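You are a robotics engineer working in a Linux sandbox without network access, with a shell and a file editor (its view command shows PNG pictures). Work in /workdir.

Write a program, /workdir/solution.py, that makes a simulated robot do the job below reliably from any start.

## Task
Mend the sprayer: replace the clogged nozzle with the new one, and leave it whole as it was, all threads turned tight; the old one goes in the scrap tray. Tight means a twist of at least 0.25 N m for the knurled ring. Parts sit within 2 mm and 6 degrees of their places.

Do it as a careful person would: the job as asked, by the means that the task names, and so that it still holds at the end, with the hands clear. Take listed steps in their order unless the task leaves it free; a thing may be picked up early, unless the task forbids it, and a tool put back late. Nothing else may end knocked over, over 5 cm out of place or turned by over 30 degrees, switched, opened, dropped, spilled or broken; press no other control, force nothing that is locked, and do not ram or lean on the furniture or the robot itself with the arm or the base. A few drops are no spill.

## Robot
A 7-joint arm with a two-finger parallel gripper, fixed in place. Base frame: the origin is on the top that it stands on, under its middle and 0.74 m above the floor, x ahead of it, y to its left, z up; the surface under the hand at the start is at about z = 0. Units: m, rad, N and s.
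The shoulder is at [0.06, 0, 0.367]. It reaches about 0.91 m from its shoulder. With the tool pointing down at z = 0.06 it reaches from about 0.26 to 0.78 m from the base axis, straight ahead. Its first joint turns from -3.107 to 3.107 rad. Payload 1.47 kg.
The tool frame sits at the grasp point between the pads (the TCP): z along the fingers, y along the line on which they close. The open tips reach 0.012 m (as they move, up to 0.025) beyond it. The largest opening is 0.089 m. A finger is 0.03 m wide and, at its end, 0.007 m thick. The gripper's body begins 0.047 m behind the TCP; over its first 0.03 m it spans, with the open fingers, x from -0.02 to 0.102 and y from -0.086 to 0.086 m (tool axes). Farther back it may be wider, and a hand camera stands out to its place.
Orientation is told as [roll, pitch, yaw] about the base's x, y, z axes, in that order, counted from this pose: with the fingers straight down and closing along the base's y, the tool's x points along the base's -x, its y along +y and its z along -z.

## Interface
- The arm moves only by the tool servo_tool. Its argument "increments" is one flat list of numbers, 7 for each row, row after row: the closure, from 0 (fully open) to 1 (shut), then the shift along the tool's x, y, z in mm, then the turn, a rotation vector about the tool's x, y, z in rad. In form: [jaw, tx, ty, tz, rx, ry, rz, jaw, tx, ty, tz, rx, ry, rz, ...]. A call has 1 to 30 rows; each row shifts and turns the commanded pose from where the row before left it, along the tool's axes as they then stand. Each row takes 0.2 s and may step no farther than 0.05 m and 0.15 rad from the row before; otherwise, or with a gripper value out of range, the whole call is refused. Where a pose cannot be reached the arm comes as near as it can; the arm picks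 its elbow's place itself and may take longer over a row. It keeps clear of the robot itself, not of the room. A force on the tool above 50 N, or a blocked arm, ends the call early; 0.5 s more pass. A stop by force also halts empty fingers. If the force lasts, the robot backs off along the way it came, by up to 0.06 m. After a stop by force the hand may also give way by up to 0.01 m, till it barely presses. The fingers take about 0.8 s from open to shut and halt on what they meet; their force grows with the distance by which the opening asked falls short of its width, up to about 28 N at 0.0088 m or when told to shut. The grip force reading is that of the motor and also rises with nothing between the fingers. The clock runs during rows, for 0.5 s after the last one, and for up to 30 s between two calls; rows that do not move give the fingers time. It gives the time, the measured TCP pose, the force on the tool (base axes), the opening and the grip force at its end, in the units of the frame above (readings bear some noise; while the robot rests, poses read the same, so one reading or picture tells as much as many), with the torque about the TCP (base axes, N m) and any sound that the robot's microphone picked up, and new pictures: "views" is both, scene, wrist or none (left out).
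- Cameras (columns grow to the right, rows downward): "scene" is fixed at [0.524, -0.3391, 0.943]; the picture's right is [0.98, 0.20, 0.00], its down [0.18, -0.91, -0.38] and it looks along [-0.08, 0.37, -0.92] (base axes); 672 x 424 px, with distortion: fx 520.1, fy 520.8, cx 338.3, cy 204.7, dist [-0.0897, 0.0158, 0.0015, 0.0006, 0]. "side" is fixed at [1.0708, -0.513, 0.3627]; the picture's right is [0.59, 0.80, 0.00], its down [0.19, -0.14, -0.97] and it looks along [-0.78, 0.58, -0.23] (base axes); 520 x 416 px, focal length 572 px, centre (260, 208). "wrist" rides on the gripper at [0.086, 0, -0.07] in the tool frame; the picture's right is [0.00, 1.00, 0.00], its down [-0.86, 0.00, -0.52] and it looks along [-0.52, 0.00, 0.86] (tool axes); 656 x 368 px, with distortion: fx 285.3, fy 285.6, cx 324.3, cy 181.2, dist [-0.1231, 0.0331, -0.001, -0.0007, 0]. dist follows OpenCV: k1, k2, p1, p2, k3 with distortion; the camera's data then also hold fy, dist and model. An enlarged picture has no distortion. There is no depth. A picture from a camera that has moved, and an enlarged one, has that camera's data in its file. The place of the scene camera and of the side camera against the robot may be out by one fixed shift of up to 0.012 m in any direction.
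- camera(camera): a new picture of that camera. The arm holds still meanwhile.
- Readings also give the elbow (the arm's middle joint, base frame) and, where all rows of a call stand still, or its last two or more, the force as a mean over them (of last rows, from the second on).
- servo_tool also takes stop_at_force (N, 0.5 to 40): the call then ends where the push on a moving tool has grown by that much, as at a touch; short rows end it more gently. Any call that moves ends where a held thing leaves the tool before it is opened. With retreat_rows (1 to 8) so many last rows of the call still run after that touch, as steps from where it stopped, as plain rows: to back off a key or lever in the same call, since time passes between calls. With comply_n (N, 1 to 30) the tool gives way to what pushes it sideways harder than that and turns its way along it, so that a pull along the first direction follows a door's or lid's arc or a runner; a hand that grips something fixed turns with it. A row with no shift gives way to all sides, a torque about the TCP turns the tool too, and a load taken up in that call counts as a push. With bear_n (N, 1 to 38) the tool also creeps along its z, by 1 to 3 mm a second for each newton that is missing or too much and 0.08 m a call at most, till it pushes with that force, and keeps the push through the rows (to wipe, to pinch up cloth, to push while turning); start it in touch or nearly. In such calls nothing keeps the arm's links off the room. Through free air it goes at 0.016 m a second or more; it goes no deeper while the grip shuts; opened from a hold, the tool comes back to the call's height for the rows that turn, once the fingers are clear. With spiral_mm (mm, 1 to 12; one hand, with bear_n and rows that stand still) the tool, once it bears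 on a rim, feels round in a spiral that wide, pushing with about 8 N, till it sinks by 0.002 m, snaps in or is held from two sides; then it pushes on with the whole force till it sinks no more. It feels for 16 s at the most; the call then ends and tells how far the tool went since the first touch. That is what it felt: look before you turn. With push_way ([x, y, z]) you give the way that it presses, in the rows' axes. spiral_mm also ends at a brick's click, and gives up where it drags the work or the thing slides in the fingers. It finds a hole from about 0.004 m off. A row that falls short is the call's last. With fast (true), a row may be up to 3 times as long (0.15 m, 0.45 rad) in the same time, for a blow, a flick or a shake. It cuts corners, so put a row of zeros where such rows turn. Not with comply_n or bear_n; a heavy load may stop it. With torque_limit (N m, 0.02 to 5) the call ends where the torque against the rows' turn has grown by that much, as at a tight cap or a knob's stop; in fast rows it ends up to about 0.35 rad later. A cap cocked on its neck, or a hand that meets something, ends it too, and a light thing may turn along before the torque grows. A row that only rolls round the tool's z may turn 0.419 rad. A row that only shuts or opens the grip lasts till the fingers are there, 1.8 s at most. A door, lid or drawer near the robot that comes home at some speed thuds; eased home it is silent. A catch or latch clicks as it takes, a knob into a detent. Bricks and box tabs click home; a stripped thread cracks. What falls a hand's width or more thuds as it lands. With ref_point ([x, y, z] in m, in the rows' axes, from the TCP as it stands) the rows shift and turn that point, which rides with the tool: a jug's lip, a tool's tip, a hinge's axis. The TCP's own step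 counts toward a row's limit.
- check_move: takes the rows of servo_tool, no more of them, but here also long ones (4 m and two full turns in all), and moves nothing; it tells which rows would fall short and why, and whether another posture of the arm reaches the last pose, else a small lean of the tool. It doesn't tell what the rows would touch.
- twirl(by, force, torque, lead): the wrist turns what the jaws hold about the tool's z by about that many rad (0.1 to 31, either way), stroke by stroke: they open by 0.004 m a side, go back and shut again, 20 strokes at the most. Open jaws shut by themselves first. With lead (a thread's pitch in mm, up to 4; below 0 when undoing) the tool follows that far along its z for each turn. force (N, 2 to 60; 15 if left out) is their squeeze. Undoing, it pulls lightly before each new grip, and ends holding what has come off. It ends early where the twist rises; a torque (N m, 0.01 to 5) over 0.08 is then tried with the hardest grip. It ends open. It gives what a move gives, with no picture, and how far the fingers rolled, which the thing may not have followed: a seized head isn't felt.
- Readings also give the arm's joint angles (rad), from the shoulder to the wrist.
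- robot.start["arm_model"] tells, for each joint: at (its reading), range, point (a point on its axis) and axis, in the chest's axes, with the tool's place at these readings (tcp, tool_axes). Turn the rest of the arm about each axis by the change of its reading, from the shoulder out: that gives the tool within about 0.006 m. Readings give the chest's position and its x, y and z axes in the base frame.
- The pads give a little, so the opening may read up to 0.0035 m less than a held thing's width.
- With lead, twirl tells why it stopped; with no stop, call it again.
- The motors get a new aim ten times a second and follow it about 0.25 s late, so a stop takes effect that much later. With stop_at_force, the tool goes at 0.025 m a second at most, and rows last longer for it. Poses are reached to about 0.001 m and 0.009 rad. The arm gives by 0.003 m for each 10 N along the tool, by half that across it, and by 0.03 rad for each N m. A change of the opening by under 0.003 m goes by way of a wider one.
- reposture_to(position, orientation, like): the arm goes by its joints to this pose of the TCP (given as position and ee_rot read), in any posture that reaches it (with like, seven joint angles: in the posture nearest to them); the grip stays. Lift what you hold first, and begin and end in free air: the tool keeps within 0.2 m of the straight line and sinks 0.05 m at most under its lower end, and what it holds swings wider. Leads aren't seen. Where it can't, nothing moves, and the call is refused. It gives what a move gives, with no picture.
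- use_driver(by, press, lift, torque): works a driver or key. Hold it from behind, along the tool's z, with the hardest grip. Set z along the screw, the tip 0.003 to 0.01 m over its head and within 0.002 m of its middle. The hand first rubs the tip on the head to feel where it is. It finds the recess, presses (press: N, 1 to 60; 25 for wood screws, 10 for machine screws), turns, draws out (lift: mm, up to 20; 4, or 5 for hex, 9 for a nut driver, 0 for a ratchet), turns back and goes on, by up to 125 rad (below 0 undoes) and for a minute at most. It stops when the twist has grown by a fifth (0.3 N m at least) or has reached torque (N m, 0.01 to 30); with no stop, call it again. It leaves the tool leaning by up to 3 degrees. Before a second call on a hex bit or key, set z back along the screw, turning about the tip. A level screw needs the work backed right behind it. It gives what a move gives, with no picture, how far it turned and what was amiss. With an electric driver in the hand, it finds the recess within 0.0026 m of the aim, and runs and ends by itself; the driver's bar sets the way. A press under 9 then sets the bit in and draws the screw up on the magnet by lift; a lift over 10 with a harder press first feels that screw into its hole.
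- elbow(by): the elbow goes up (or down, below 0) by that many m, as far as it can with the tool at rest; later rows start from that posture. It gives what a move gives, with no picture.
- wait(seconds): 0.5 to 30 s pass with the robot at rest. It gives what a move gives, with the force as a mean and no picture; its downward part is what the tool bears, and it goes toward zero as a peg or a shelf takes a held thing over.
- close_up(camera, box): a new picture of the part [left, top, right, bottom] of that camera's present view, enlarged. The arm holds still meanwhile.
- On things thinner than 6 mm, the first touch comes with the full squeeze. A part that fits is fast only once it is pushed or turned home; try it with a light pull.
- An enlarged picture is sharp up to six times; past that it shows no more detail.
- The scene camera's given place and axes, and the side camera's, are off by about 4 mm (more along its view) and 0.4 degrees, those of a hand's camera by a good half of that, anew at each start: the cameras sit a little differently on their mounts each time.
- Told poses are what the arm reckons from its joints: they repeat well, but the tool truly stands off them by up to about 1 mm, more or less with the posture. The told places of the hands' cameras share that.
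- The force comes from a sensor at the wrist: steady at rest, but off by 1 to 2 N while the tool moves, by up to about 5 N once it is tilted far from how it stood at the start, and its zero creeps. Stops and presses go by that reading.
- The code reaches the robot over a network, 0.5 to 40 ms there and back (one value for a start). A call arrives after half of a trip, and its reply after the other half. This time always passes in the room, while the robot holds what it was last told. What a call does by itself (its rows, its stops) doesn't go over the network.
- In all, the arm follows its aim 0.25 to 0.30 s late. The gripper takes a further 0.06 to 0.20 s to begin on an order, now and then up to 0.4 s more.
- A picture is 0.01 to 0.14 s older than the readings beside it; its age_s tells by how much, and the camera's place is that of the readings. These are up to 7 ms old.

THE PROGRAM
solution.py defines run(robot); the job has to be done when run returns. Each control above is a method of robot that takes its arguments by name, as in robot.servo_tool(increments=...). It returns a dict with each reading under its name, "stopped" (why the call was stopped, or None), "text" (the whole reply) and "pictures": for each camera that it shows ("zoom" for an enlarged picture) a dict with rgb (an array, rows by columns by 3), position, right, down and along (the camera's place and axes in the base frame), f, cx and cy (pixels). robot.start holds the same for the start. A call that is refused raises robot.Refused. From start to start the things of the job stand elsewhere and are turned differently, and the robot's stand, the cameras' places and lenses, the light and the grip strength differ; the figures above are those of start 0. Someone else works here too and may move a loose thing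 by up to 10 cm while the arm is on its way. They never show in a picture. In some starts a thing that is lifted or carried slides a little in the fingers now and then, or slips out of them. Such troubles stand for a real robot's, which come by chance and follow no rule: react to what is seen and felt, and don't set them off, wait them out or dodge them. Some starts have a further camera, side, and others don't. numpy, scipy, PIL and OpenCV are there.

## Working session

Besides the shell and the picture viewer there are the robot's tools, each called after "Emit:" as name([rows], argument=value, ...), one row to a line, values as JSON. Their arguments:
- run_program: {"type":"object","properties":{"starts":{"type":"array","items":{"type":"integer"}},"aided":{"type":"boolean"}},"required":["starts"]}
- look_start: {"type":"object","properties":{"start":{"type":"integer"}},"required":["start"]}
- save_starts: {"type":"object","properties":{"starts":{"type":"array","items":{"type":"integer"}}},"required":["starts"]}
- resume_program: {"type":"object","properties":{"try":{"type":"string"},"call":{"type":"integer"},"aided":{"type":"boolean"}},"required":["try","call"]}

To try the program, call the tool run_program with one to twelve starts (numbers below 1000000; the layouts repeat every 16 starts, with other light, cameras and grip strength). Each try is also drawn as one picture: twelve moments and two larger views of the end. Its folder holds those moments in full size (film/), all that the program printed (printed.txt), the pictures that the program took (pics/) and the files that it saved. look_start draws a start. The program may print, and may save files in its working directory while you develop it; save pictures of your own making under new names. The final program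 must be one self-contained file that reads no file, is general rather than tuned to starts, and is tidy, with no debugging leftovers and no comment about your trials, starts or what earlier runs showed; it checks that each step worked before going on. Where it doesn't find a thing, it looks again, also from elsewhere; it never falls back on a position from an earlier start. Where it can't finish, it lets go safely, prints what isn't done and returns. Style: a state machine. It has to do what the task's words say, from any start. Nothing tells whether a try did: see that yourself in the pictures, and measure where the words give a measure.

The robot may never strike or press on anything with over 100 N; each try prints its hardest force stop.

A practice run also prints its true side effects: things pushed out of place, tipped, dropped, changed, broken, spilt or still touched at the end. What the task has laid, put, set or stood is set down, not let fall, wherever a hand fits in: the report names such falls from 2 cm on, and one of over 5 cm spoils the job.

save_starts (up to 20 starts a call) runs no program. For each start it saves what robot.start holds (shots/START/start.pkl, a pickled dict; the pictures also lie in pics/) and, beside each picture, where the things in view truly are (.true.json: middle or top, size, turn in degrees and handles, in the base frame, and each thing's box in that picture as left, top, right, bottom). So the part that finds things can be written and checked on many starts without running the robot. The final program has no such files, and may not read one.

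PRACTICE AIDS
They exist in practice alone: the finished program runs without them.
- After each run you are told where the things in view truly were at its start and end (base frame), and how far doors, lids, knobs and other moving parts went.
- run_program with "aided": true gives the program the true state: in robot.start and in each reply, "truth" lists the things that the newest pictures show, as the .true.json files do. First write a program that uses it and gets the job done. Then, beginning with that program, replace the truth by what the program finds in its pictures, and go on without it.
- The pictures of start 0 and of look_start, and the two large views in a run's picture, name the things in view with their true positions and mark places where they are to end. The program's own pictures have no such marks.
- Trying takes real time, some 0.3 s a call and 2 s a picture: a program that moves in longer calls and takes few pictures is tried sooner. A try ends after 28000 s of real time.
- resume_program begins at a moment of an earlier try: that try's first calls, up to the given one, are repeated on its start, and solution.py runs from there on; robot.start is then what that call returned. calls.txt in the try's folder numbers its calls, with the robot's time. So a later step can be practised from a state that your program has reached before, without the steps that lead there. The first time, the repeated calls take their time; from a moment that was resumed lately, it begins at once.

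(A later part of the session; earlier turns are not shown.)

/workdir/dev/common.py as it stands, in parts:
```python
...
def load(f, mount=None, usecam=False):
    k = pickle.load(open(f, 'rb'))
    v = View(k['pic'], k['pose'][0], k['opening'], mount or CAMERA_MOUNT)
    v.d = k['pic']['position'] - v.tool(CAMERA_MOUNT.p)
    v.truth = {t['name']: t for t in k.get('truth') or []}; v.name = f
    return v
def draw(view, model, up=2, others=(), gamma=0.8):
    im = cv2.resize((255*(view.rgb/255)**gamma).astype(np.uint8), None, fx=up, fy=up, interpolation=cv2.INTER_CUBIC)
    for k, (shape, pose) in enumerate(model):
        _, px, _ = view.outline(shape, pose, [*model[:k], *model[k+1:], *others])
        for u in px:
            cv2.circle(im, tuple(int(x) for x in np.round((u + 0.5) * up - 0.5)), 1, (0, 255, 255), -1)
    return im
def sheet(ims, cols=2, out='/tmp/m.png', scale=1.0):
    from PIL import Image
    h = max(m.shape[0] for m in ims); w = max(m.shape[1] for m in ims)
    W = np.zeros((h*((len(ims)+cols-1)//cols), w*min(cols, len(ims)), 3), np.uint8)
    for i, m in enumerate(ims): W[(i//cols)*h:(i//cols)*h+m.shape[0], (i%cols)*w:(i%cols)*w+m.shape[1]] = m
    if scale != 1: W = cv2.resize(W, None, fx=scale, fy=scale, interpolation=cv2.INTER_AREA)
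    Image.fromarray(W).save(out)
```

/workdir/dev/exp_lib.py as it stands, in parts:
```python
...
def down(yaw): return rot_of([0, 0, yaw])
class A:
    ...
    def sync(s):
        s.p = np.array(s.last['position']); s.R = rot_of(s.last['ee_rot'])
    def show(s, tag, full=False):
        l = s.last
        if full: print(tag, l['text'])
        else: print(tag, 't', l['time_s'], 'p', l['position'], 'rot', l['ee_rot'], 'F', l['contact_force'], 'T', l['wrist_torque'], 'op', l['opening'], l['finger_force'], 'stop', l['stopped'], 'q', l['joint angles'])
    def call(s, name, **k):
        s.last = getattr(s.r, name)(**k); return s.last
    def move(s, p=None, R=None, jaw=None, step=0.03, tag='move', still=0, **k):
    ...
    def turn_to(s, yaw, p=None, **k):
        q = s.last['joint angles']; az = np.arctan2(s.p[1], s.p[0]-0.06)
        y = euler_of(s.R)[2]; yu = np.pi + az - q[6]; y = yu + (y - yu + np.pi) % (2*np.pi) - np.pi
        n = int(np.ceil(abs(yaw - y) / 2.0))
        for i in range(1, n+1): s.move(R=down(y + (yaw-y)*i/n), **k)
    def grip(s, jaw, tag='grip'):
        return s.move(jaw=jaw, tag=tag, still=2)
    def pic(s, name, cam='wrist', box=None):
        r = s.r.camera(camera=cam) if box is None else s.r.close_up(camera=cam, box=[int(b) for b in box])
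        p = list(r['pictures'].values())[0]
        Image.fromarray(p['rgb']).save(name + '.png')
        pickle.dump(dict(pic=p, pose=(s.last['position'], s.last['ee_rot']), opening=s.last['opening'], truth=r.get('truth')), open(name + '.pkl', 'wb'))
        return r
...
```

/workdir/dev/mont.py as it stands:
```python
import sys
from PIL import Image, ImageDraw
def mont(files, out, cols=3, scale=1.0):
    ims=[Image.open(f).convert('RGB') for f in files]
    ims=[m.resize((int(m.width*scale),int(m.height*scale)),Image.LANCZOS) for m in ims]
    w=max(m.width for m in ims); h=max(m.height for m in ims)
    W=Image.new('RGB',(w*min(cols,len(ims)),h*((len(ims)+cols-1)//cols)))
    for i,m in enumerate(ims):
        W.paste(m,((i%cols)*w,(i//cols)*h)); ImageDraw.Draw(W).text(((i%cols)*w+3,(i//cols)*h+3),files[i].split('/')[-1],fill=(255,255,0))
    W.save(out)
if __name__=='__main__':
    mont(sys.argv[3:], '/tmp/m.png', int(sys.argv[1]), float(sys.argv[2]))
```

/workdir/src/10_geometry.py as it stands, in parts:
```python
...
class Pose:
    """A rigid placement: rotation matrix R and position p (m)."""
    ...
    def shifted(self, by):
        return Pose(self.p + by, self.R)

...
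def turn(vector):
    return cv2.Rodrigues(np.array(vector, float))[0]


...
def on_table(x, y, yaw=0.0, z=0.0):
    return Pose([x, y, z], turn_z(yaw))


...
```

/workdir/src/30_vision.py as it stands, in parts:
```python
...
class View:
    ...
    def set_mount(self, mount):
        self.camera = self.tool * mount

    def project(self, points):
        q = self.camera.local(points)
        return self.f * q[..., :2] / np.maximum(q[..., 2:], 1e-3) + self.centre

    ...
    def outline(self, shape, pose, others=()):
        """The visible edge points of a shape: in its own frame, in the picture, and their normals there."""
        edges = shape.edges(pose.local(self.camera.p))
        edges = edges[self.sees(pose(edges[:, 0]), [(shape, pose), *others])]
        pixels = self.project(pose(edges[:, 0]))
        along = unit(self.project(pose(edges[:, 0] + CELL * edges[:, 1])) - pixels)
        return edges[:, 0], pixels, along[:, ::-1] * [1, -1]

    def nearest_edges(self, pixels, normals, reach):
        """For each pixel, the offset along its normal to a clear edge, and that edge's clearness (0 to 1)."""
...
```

View /tmp/m.png

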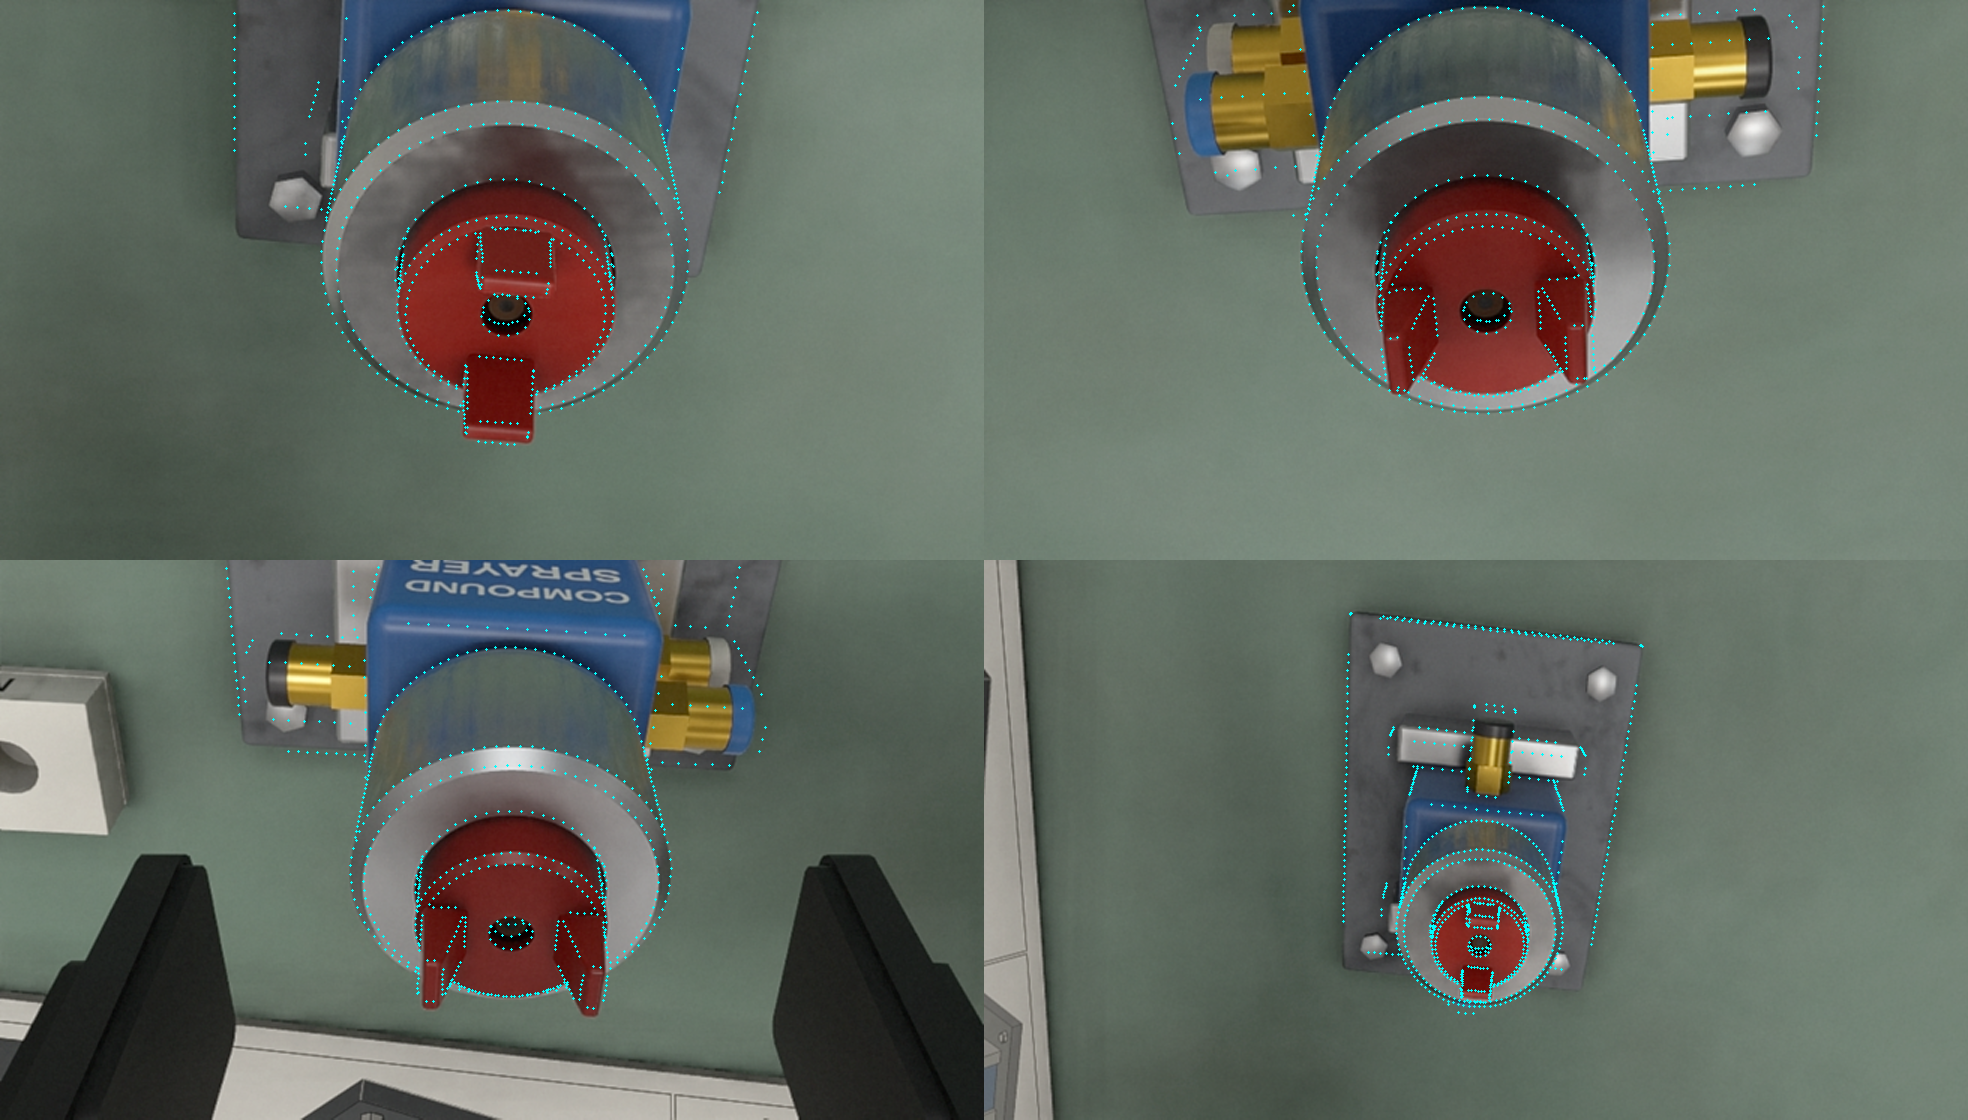

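```bash
cd /workdir; cat > dev/e6.py <<'EOF'
import sys
Z = [224,125,424,237]
def fine(a, p):
    for i in range(2):
        d = np.array(p) - a.last['position']; a.move(a.p + d, tag='fine')
    a.p = np.array(p, float)
def around(a, name, p, yaws=(0, 1.6, -1.6), box=Z):
    a.move(p)
    for i, d in enumerate(yaws):
        a.turn_to(np.pi + d); a.pic('%s_%d' % (name, i), box=box)
    a.turn_to(np.pi)
def under(a, name):
    cam = np.array([1.0708, -0.513, 0.3627]); P = np.array([0.6, -0.2, 0.3]); a.move(P)
    v = cam - P; az = np.arctan2(v[1], v[0])
    R = Rot.from_euler('z', az).as_matrix() @ Rot.from_euler('y', -1.0).as_matrix() @ down(np.pi)
    a.move(R=R)
    q = np.array([[0.595, 0.8037, 0], [0.1876, -0.1389, -0.9724], [-0.7815, 0.5786, -0.2335]]) @ (P + R[:, 2] * 0.025 - cam)
    u = q[:2] / q[2] * 571.5 + [260, 208]
    a.pic('under_' + name, 'side', [u[0]-45, u[1]-36, u[0]+45, u[1]+36]); a.move(R=down(np.pi))
def run(robot):
    out = sys.stdout; sys.stdout = open('log.txt', 'w')
    a = A(robot, 1); C = np.array([0.325, 0.025, 0])
    a.move([0.605, -0.015, 0.18], down(np.pi)); a.move([0.605, -0.015, 0.06]); a.move([0.605, -0.015, 0.03], step=0.003, stop_at_force=3)
    a.grip(0.4); a.move(a.p + [0, 0, 0.13]); around(a, 'tray', [0.605, -0.015, 0.17], box=[124, 15, 524, 239])
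    around(a, 'block', [0.47, 0.08, 0.14], box=[174, 70, 474, 238])
    a.move(a.p + [0, 0, 0.05]); around(a, 'boss', C + [0, 0, 0.16]); around(a, 'body', C + [0, 0, 0.18], box=[174, 10, 474, 200], yaws=(0, 1.6, -1.6, 2.7))
    a.move([0.487, -0.02, 0.16]); around(a, 'noz', [0.487, -0.02, 0.085], yaws=(0, 1.6))
    a.move([0.487, -0.02, 0.046], step=0.02, jaw=0.6); fine(a, [0.487, -0.02, 0.046]); a.grip(1)
    a.move(a.p + [0, 0, 0.13]); under(a, 'noz')
    a.move([0.325, 0.025, 0.16]); fine(a, [0.3245, 0.025, 0.152]); a.move([0.3245, 0.025, 0.128], step=0.002, stop_at_force=4)
    a.call('servo_tool', increments=[1, 0, 0, 0, 0, 0, 0] * 12, bear_n=6, comply_n=1); a.show('bear'); a.sync()
    a.grip(0.4); a.move(C + [0, 0, 0.175], down(np.pi)); around(a, 'nozin', C + [0, 0, 0.175])
    a.move([0.5, -0.119, 0.18]); around(a, 'baf', [0.5, -0.119, 0.07], yaws=(0, 1.6)); a.move([0.5, -0.119, 0.026], jaw=0.4); fine(a, [0.5, -0.119, 0.026]); a.grip(1); a.move(a.p + [0, 0, 0.15]); under(a, 'baf')
    a.move([0.325, 0.025, 0.17]); fine(a, [0.325, 0.025, 0.155])
    a.move([0.325, 0.025, 0.125], step=0.002, stop_at_force=4, tag='ins'); a.grip(0.4); around(a, 'bafin', C + [0, 0, 0.18])
    a.move([0.43, -0.12, 0.18]); around(a, 'cap', [0.43, -0.12, 0.08]); a.move([0.43, -0.12, 0.031], jaw=0.4); fine(a, [0.43, -0.12, 0.031]); a.grip(1); a.move(a.p + [0, 0, 0.15]); under(a, 'cap')
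    a.move([0.325, 0.025, 0.17]); fine(a, [0.325, 0.025, 0.165])
    a.move([0.325, 0.025, 0.14], step=0.002, stop_at_force=4, tag='ins'); a.grip(0.4); around(a, 'capin', C + [0, 0, 0.19])
    a.move([0.36, -0.12, 0.19]); around(a, 'ring', [0.36, -0.12, 0.09], yaws=(0, 1.6)); a.move([0.36, -0.12, 0.035], jaw=0.2); fine(a, [0.36, -0.12, 0.035]); a.grip(1); a.move(a.p + [0, 0, 0.16]); under(a, 'ring')
    sys.stdout.close(); sys.stdout = out
EOF
cat dev/exp_lib.py dev/e6.py > solution.py
```

```text
(no output)
```

Emit:
resume_program(try="005_start0", call=82, aided=true)

```text
start 0: the program ran to its end; ended at 444 s after 150 calls; force stops 0; side effects: gun ring is still touched; picture: runs/010_start0/film.png
truly, at the start (base frame, m): new nozzle middle [0.487, -0.02, 0.021], turned -143.0 degrees; air cap middle [0.325, 0.025, 0.127], turned 0.0 degrees; knurled ring middle [0.325, 0.025, 0.106], turned 0.0 degrees; scrap tray top [0.605, -0.015, 0.004], turned 0.0 degrees
truly, at the end (base frame, m): new nozzle middle [0.325, 0.025, 0.107], turned -143.0 degrees; baffle ring middle [0.326, 0.025, 0.109], turned 5.0 degrees; air cap middle [0.326, 0.025, 0.127], turned 4.0 degrees; knurled ring middle [0.599, -0.2, 0.28], turned -176.0 degrees; clogged nozzle middle [0.606, -0.015, 0.025], turned 0.0 degrees; scrap tray top [0.605, -0.015, 0.004], turned 0.0 degrees; scrap tray middle [0.605, -0.015, 0.014], turned 0.0 degrees; nozzle block middle [0.47, 0.08, 0.009], turned 0.0 degrees
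```

```bash
cd /workdir/runs/010_start0; python3 ../../dev/mont.py 4 0.7 under_noz.png under_baf.png under_cap.png under_ring.png boss_1.png body_1.png tray_1.png block_1.png
```

```text
(no output)
```

View /tmp/m.png

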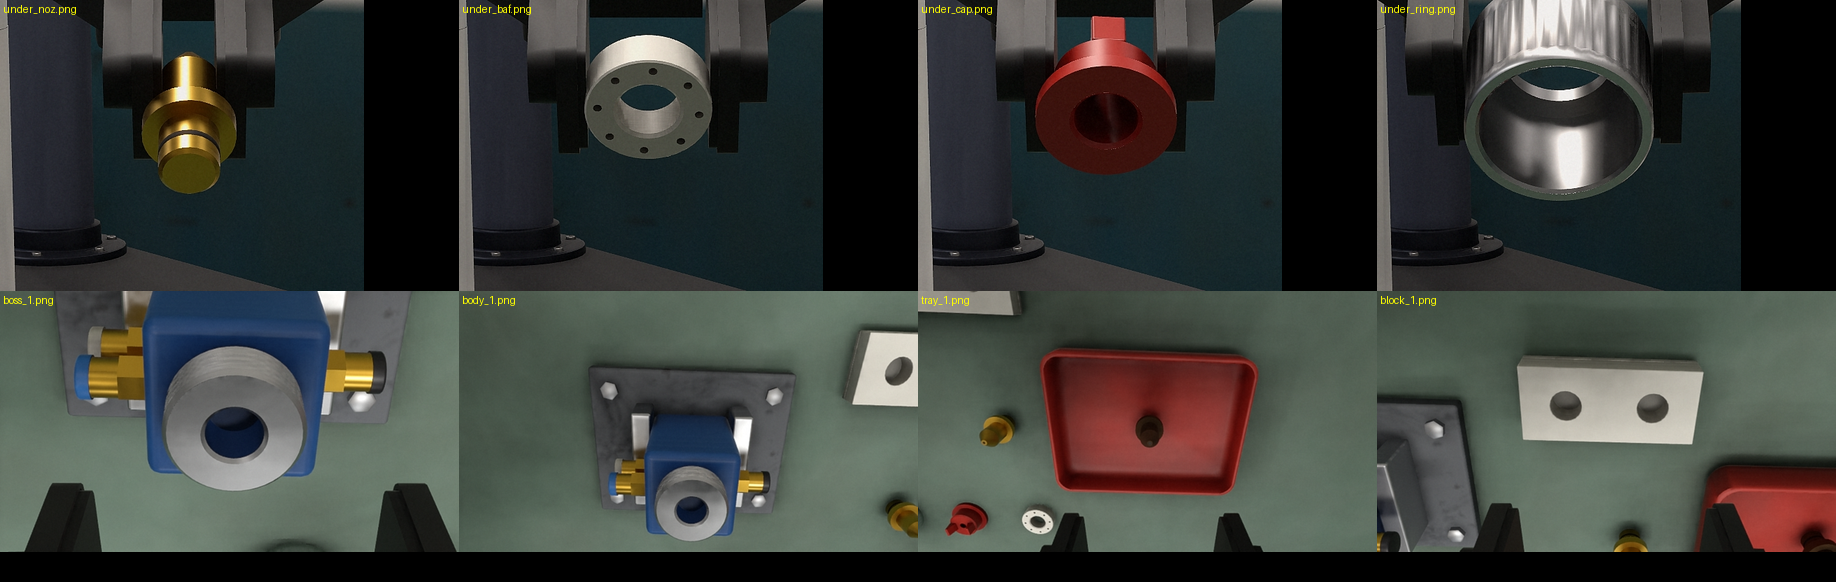

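```bash
cd /workdir; cat > dev/dims.py <<'EOF'
exec(open('/workdir/dev/common.py').read())
from scipy.optimize import least_squares
X, Y = 0.325, 0.025
cal = [load(f) for f in sorted(glob.glob('/workdir/runs/009_start0/[vl]*_z.pkl')) + ['/workdir/runs/009_start0/v_hi.pkl']]
def arrange(n):
    m = CAMERA_MOUNT * Pose(n[:3], turn(n[3:6]))
    for v in cal: v.set_mount(m)
    return [(RING, on_table(X+n[6], Y+n[7], 0, 0.091)), (CAP, on_table(X+n[6]+n[8], Y+n[7]+n[9], n[10], 0.114)), (PLATE, on_table(X+n[6], Y+n[7]))]
n, sup = fit(cal, arrange, [.003]*3+[.005]*3+[.003]*2+[.0005]*2+[.1], reaches=(24, 20, 16, 12, 8, 5, 3, 2, 2), others=[(BODY, on_table(X, Y))])
MOUNT = CAMERA_MOUNT * Pose(n[:3], turn(n[3:6])); print('mount', n*1000, sup); asm = arrange(n)
pickle.dump((MOUNT.p, MOUNT.R), open('/workdir/dev/mount0.pkl', 'wb'))
def L(pat): return [load(f, MOUNT) for f in sorted(glob.glob('/workdir/runs/010_start0/%s_?.pkl' % pat))]
def place(vs, shape, x, y, z, yaw=0, others=()):
    n, s = fit(vs, lambda n: [(shape, on_table(x+n[0], y+n[1], yaw+n[2], z))], [.002, .002, .1], others, reaches=(12, 8, 5, 3, 2, 2))
    return on_table(x+n[0], y+n[1], yaw+n[2], z), s
def circles(name, shape, sets, extra=()):
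    print(name)
    for r, z in [tuple(c) for c in shape.profile if c[0] > 0] + [tuple(np.array(e) * MM) for e in extra]:
        M = []
        for vs, pose, others in sets:
            for v in vs:
                P, px, nr = v.outline(shape, pose, others)
                k = (abs(P[:, 2] - z) < 1e-6) & (abs(np.hypot(P[:, 0], P[:, 1]) - r) < 1e-6)
                if k.sum():
                    o, c = v.nearest_edges(px[k], nr[k], 3.5); M.append((v, pose, P[k], nr[k], px[k] + o[:, None] * nr[k], c))
        if not M: continue
        f = lambda d: np.concatenate([((v.project(pose(P * [1 + d[0]*MM/r, 1 + d[0]*MM/r, 1] + [0, 0, d[1]*MM])) - e) * nr).sum(1) * c for v, pose, P, nr, e, c in M] + [d * 1.0])
        s = least_squares(f, [0, 0], loss='cauchy', f_scale=0.6)
        c = np.concatenate([m[5] for m in M])
        print('   (%.1f, %.1f) -> (%.2f, %.2f) n=%d clear %.2f res %.2f' % (r/MM, z/MM, r/MM + s.x[0], z/MM + s.x[1], len(c), c.mean(), np.median(abs(s.fun))))
if __name__ == '__main__':
    S = on_table(X+n[6], Y+n[7]); base = [(BOSS, S), (BODY, S)]
    ims = []
    vr = L('ring'); pr, s = place(vr, RING, .36, -.12, 0); print('ring', pr.p*1000, s)
    circles('ring', RING, [(cal, asm[0][1], [asm[1]])]); circles('ring table', RING, [(vr, pr, [])]); ims.append(draw(vr[0], [(RING, pr)], 1.5))
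    vc = L('cap'); pc, s = place(vc, CAP, .43, -.12, 0, .07); vi = L('capin'); pi, s2 = place(vi, CAP, X, Y, .114, .07); print('cap', pc.p*1000, pc.yaw, s, pi.p*1000, pi.yaw, s2)
    circles('cap', CAP, [(vc, pc, [])]); circles('cap in', CAP, [(vi, pi, [])]); ims.append(draw(vc[1], [(CAP, pc)], 1.5))
    vb = L('baf'); pb, s = place(vb, BAFFLE, .5, -.119, 0); vi = L('bafin'); pi, s2 = place(vi, BAFFLE, X, Y, .104, others=[(NOZZLE, S.shifted([0, 0, .086]))]); print('baf', pb.p*1000, s, pi.p*1000, s2)
    circles('baffle', BAFFLE, [(vb, pb, [])]); circles('baffle in', BAFFLE, [(vi, pi, [(NOZZLE, S.shifted([0, 0, .086]))])]); ims.append(draw(vb[1], [(BAFFLE, pb), (BAFFLE_HOLES, on_table(*pb.p[:2], 0.087))], 1.5))
    vn = L('noz'); pn, s = place(vn, NOZZLE, .487, -.02, 0); vi = L('nozin'); pi, s2 = place(vi, NOZZLE, X, Y, .086, others=base); print('noz', pn.p*1000, s, pi.p*1000, s2)
    circles('nozzle', NOZZLE, [(vn, pn, [])]); circles('nozzle in', NOZZLE, [(vi, pi, base)]); ims.append(draw(vi[1], [(NOZZLE, pi)] + base, 1.5))
    vo = L('boss'); circles('boss', BOSS, [(vo, S, [])])
    vo = L('body'); ims.append(draw(vo[1], base + [(PLATE, S)], 1.5)); ims.append(draw(L('tray')[1], [(TRAY, on_table(.605, -.015))], 1.5))
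    sheet([m[:, 200:800] for m in ims], 3)
EOF
python3 dev/dims.py
```

```text
mount [-1.63  1.45 -3.05 -5.85  1.13  0.5  -0.13  0.01  0.19 -0.02  4.67] 0.5751249553862786
ring [ 360.34 -119.83    0.  ] 0.4476952628427496
ring
   (22.3, 0.8) -> (22.32, 0.92) n=398 clear 0.95 res 0.25
   (22.3, 29.5) -> (22.30, 29.46) n=880 clear 0.90 res 0.32
   (20.3, 31.0) -> (20.26, 31.68) n=786 clear 0.89 res 0.33
   (13.2, 31.0) -> (13.18, 31.60) n=310 clear 0.99 res 0.37
   (13.2, 28.0) -> (13.03, 30.96) n=55 clear 0.97 res 0.33
ring table
   (18.5, 0.0) -> (18.68, 1.20) n=88 clear 0.85 res 0.11
   (22.3, 0.8) -> (22.28, 0.61) n=82 clear 0.50 res 0.21
   (22.3, 29.5) -> (22.27, 29.25) n=186 clear 0.88 res 0.26
   (20.3, 31.0) -> (20.33, 31.61) n=170 clear 0.93 res 0.11
   (13.2, 31.0) -> (13.09, 31.55) n=110 clear 1.00 res 0.11
   (13.2, 28.0) -> (13.26, 27.57) n=59 clear 0.53 res 0.15
   (18.5, 0.0) -> (18.68, 1.20) n=88 clear 0.85 res 0.11
cap [ 430.82 -120.2     0.  ] 0.07034646959903272 0.5695996619008072 [325.94  24.67 114.  ] 0.06948976374815856 0.5946692501973235
cap
   (7.6, 0.0) -> (7.52, -0.01) n=16 clear 0.85 res 0.68
   (16.5, 0.0) -> (16.52, 0.52) n=130 clear 0.97 res 0.32
   (16.5, 4.5) -> (16.71, 4.75) n=199 clear 0.95 res 0.32
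   (12.5, 4.5) -> (12.48, 4.35) n=102 clear 0.65 res 0.50
   (12.5, 16.0) -> (12.61, 15.75) n=177 clear 0.95 res 0.30
   (11.5, 17.0) -> (11.67, 16.99) n=142 clear 0.83 res 0.19
   (2.8, 17.0) -> (2.84, 17.00) n=45 clear 1.00 res 0.25
   (2.8, 14.5) -> (3.53, 14.15) n=19 clear 0.45 res 0.53
   (7.6, 7.0) -> (8.07, 7.21) n=2 clear 0.92 res 0.34
   (7.6, 0.0) -> (7.52, -0.01) n=16 clear 0.85 res 0.68
cap in
   (7.6, 0.0) -> (7.44, -0.09) n=4 clear 0.87 res 0.11
   (16.5, 0.0) -> (16.53, 0.59) n=130 clear 0.99 res 0.15
   (16.5, 4.5) -> (16.64, 4.74) n=199 clear 0.95 res 0.20
   (12.5, 4.5) -> (12.63, 4.82) n=103 clear 0.83 res 0.24
   (12.5, 16.0) -> (12.62, 15.74) n=177 clear 0.88 res 0.19
   (11.5, 17.0) -> (11.68, 17.08) n=144 clear 0.74 res 0.19
   (2.8, 17.0) -> (2.93, 16.85) n=45 clear 0.97 res 0.23
   (2.8, 14.5) -> (2.54, 14.71) n=19 clear 0.89 res 0.91
   (7.6, 7.0) -> (7.53, 6.95) n=7 clear 0.98 res 0.47
   (7.6, 0.0) -> (7.44, -0.09) n=4 clear 0.87 res 0.11
baf [ 500.14 -119.22    0.  ] 0.5068037633091276 [325.46  24.4  104.  ] 0.5116104086845668
baffle
   (7.6, 0.0) -> (7.67, 0.94) n=70 clear 0.90 res 0.36
   (15.0, 0.0) -> (15.16, 0.61) n=80 clear 0.97 res 0.43
   (15.0, 10.0) -> (15.27, 10.16) n=170 clear 0.99 res 0.35
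   (7.6, 10.0) -> (7.48, 9.77) n=86 clear 0.99 res 0.43
   (7.6, 0.0) -> (7.67, 0.94) n=70 clear 0.90 res 0.36
baffle in
   (7.6, 0.0) -> (7.23, -0.07) n=10 clear 0.14 res 0.00
   (15.0, 0.0) -> (15.19, 0.63) n=121 clear 0.93 res 0.38
   (15.0, 10.0) -> (15.25, 10.25) n=255 clear 0.95 res 0.35
   (7.6, 10.0) -> (7.58, 9.25) n=70 clear 0.93 res 0.70
   (7.6, 0.0) -> (7.23, -0.07) n=10 clear 0.14 res 0.00
noz [487.28 -20.46   0.  ] 0.44794293082291503 [324.66  24.81  86.  ] 0.48634970012677536
nozzle
   (7.0, 0.8) -> (7.02, 1.62) n=36 clear 0.94 res 0.24
   (11.0, 13.0) -> (10.88, 13.35) n=75 clear 0.88 res 0.31
   (11.0, 18.0) -> (11.14, 18.92) n=116 clear 0.96 res 0.25
   (7.0, 18.0) -> (6.96, 18.67) n=49 clear 0.57 res 0.14
   (7.0, 34.0) -> (7.08, 34.94) n=81 clear 0.94 res 0.25
   (2.0, 42.0) -> (2.02, 43.14) n=26 clear 0.75 res 0.27
nozzle in
   (11.0, 13.0) -> (10.96, 13.29) n=111 clear 0.86 res 0.32
   (11.0, 18.0) -> (11.04, 18.62) n=172 clear 0.97 res 0.35
   (7.0, 18.0) -> (6.94, 18.32) n=74 clear 0.67 res 0.34
   (7.0, 34.0) -> (7.07, 34.66) n=124 clear 0.92 res 0.36
   (2.0, 42.0) -> (2.01, 42.98) n=39 clear 0.69 res 0.28
boss
   (7.4, 85.0) -> (7.84, 84.96) n=62 clear 0.81 res 0.38
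   (18.0, 85.0) -> (18.09, 85.80) n=102 clear 0.99 res 0.55
   (18.0, 98.0) -> (18.08, 98.30) n=225 clear 0.73 res 0.44
   (17.0, 99.0) -> (17.05, 99.87) n=213 clear 0.82 res 0.68
   (7.4, 99.0) -> (7.55, 98.36) n=90 clear 0.99 res 0.67
   (7.4, 85.0) -> (7.84, 84.96) n=62 clear 0.81 res 0.38
```

View /tmp/m.png

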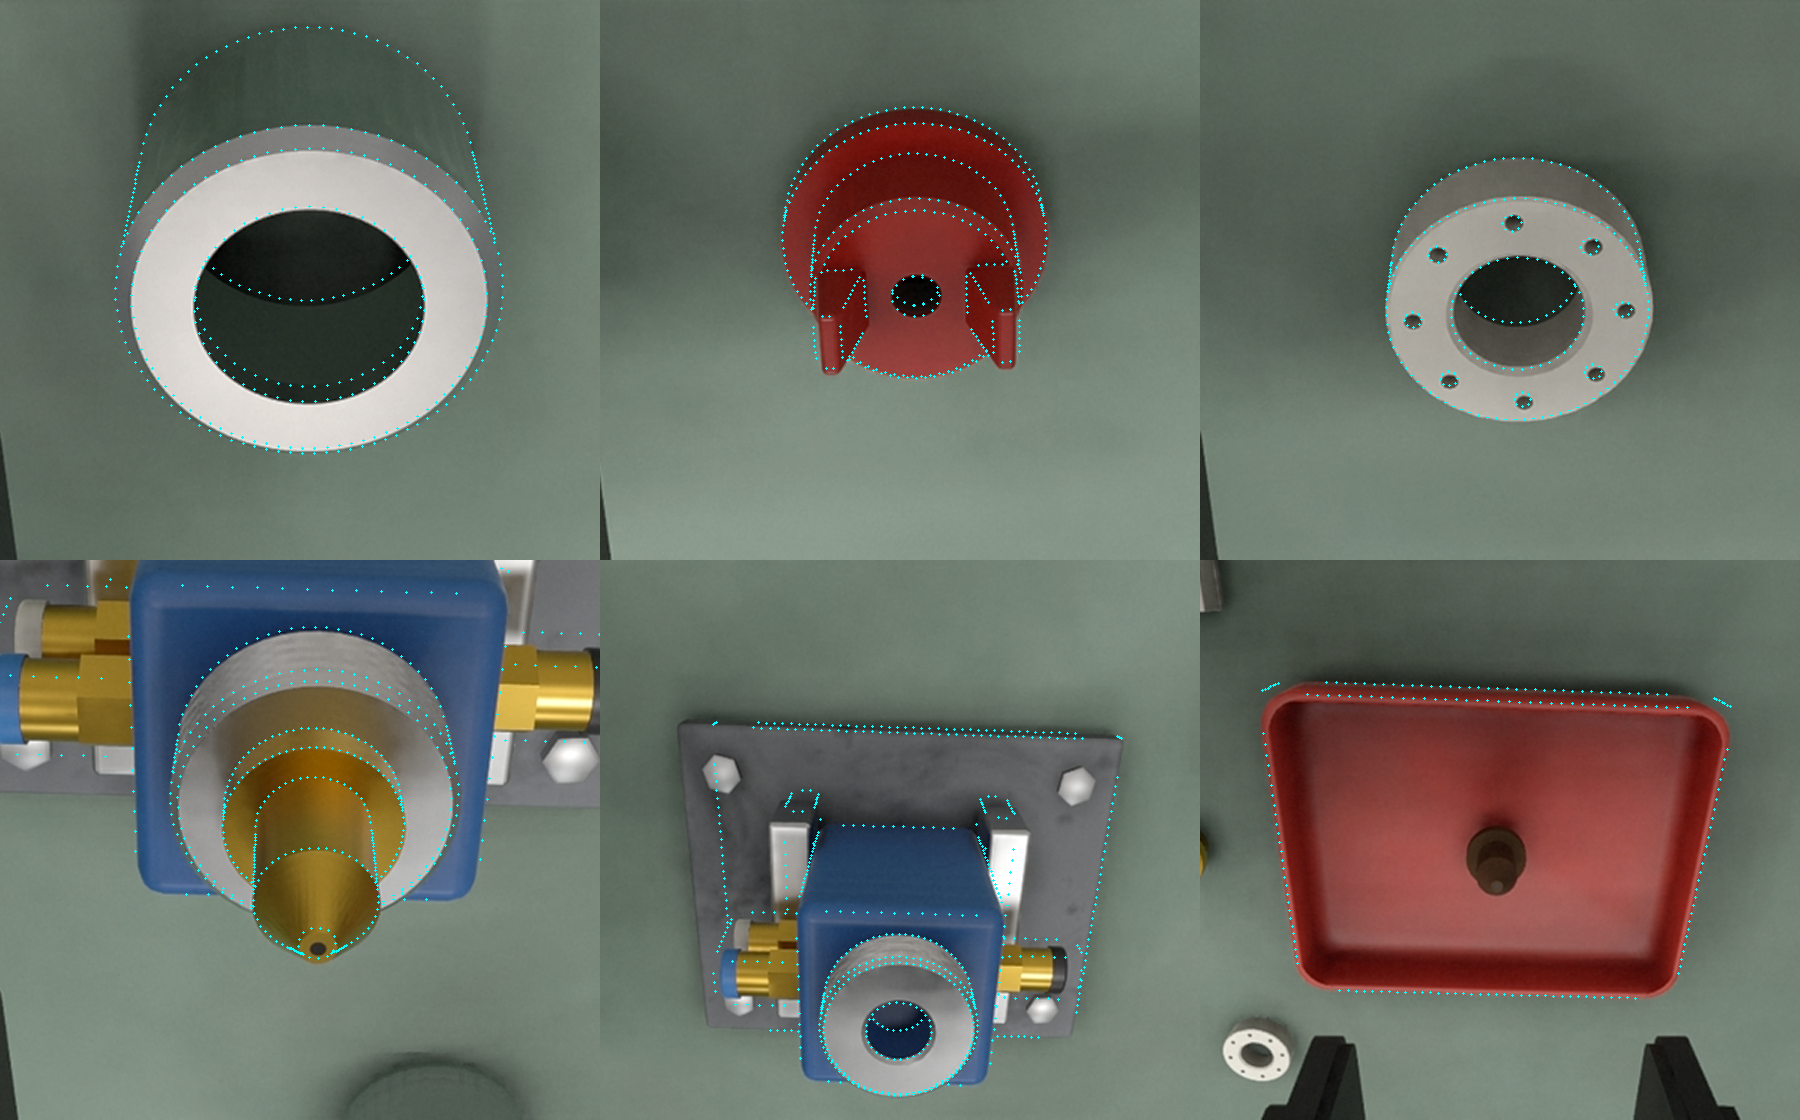

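```bash
cd /workdir && ls && ls dev src runs && wc -l src/* dev/*.py
```

```text
dev
pics
runs
shots
solution.py
src
start0
dev:
cal1.py
chk_mount.py
common.py
dims.py
e1.py
e2.py
e3.py
e4.py
e5.py
e6.py
exp_lib.py
mont.py
mount0.pkl

runs:
002_start0
003_start0
004_start0
005_start0
006_start0
007_start0
008_start10
008_start12
008_start14
008_start15
008_start4
008_start7
009_start0
009_start12
009_start3
009_start8
010_start0

src:
00_head.py
10_geometry.py
20_models.py
30_vision.py
   13 src/00_head.py
  161 src/10_geometry.py
   26 src/20_models.py
  138 src/30_vision.py
   19 dev/cal1.py
   11 dev/chk_mount.py
   25 dev/common.py
   44 dev/dims.py
   20 dev/e1.py
   39 dev/e2.py
   36 dev/e3.py
   90 dev/e4.py
   36 dev/e5.py
   40 dev/e6.py
   50 dev/exp_lib.py
   12 dev/mont.py
  760 total
```

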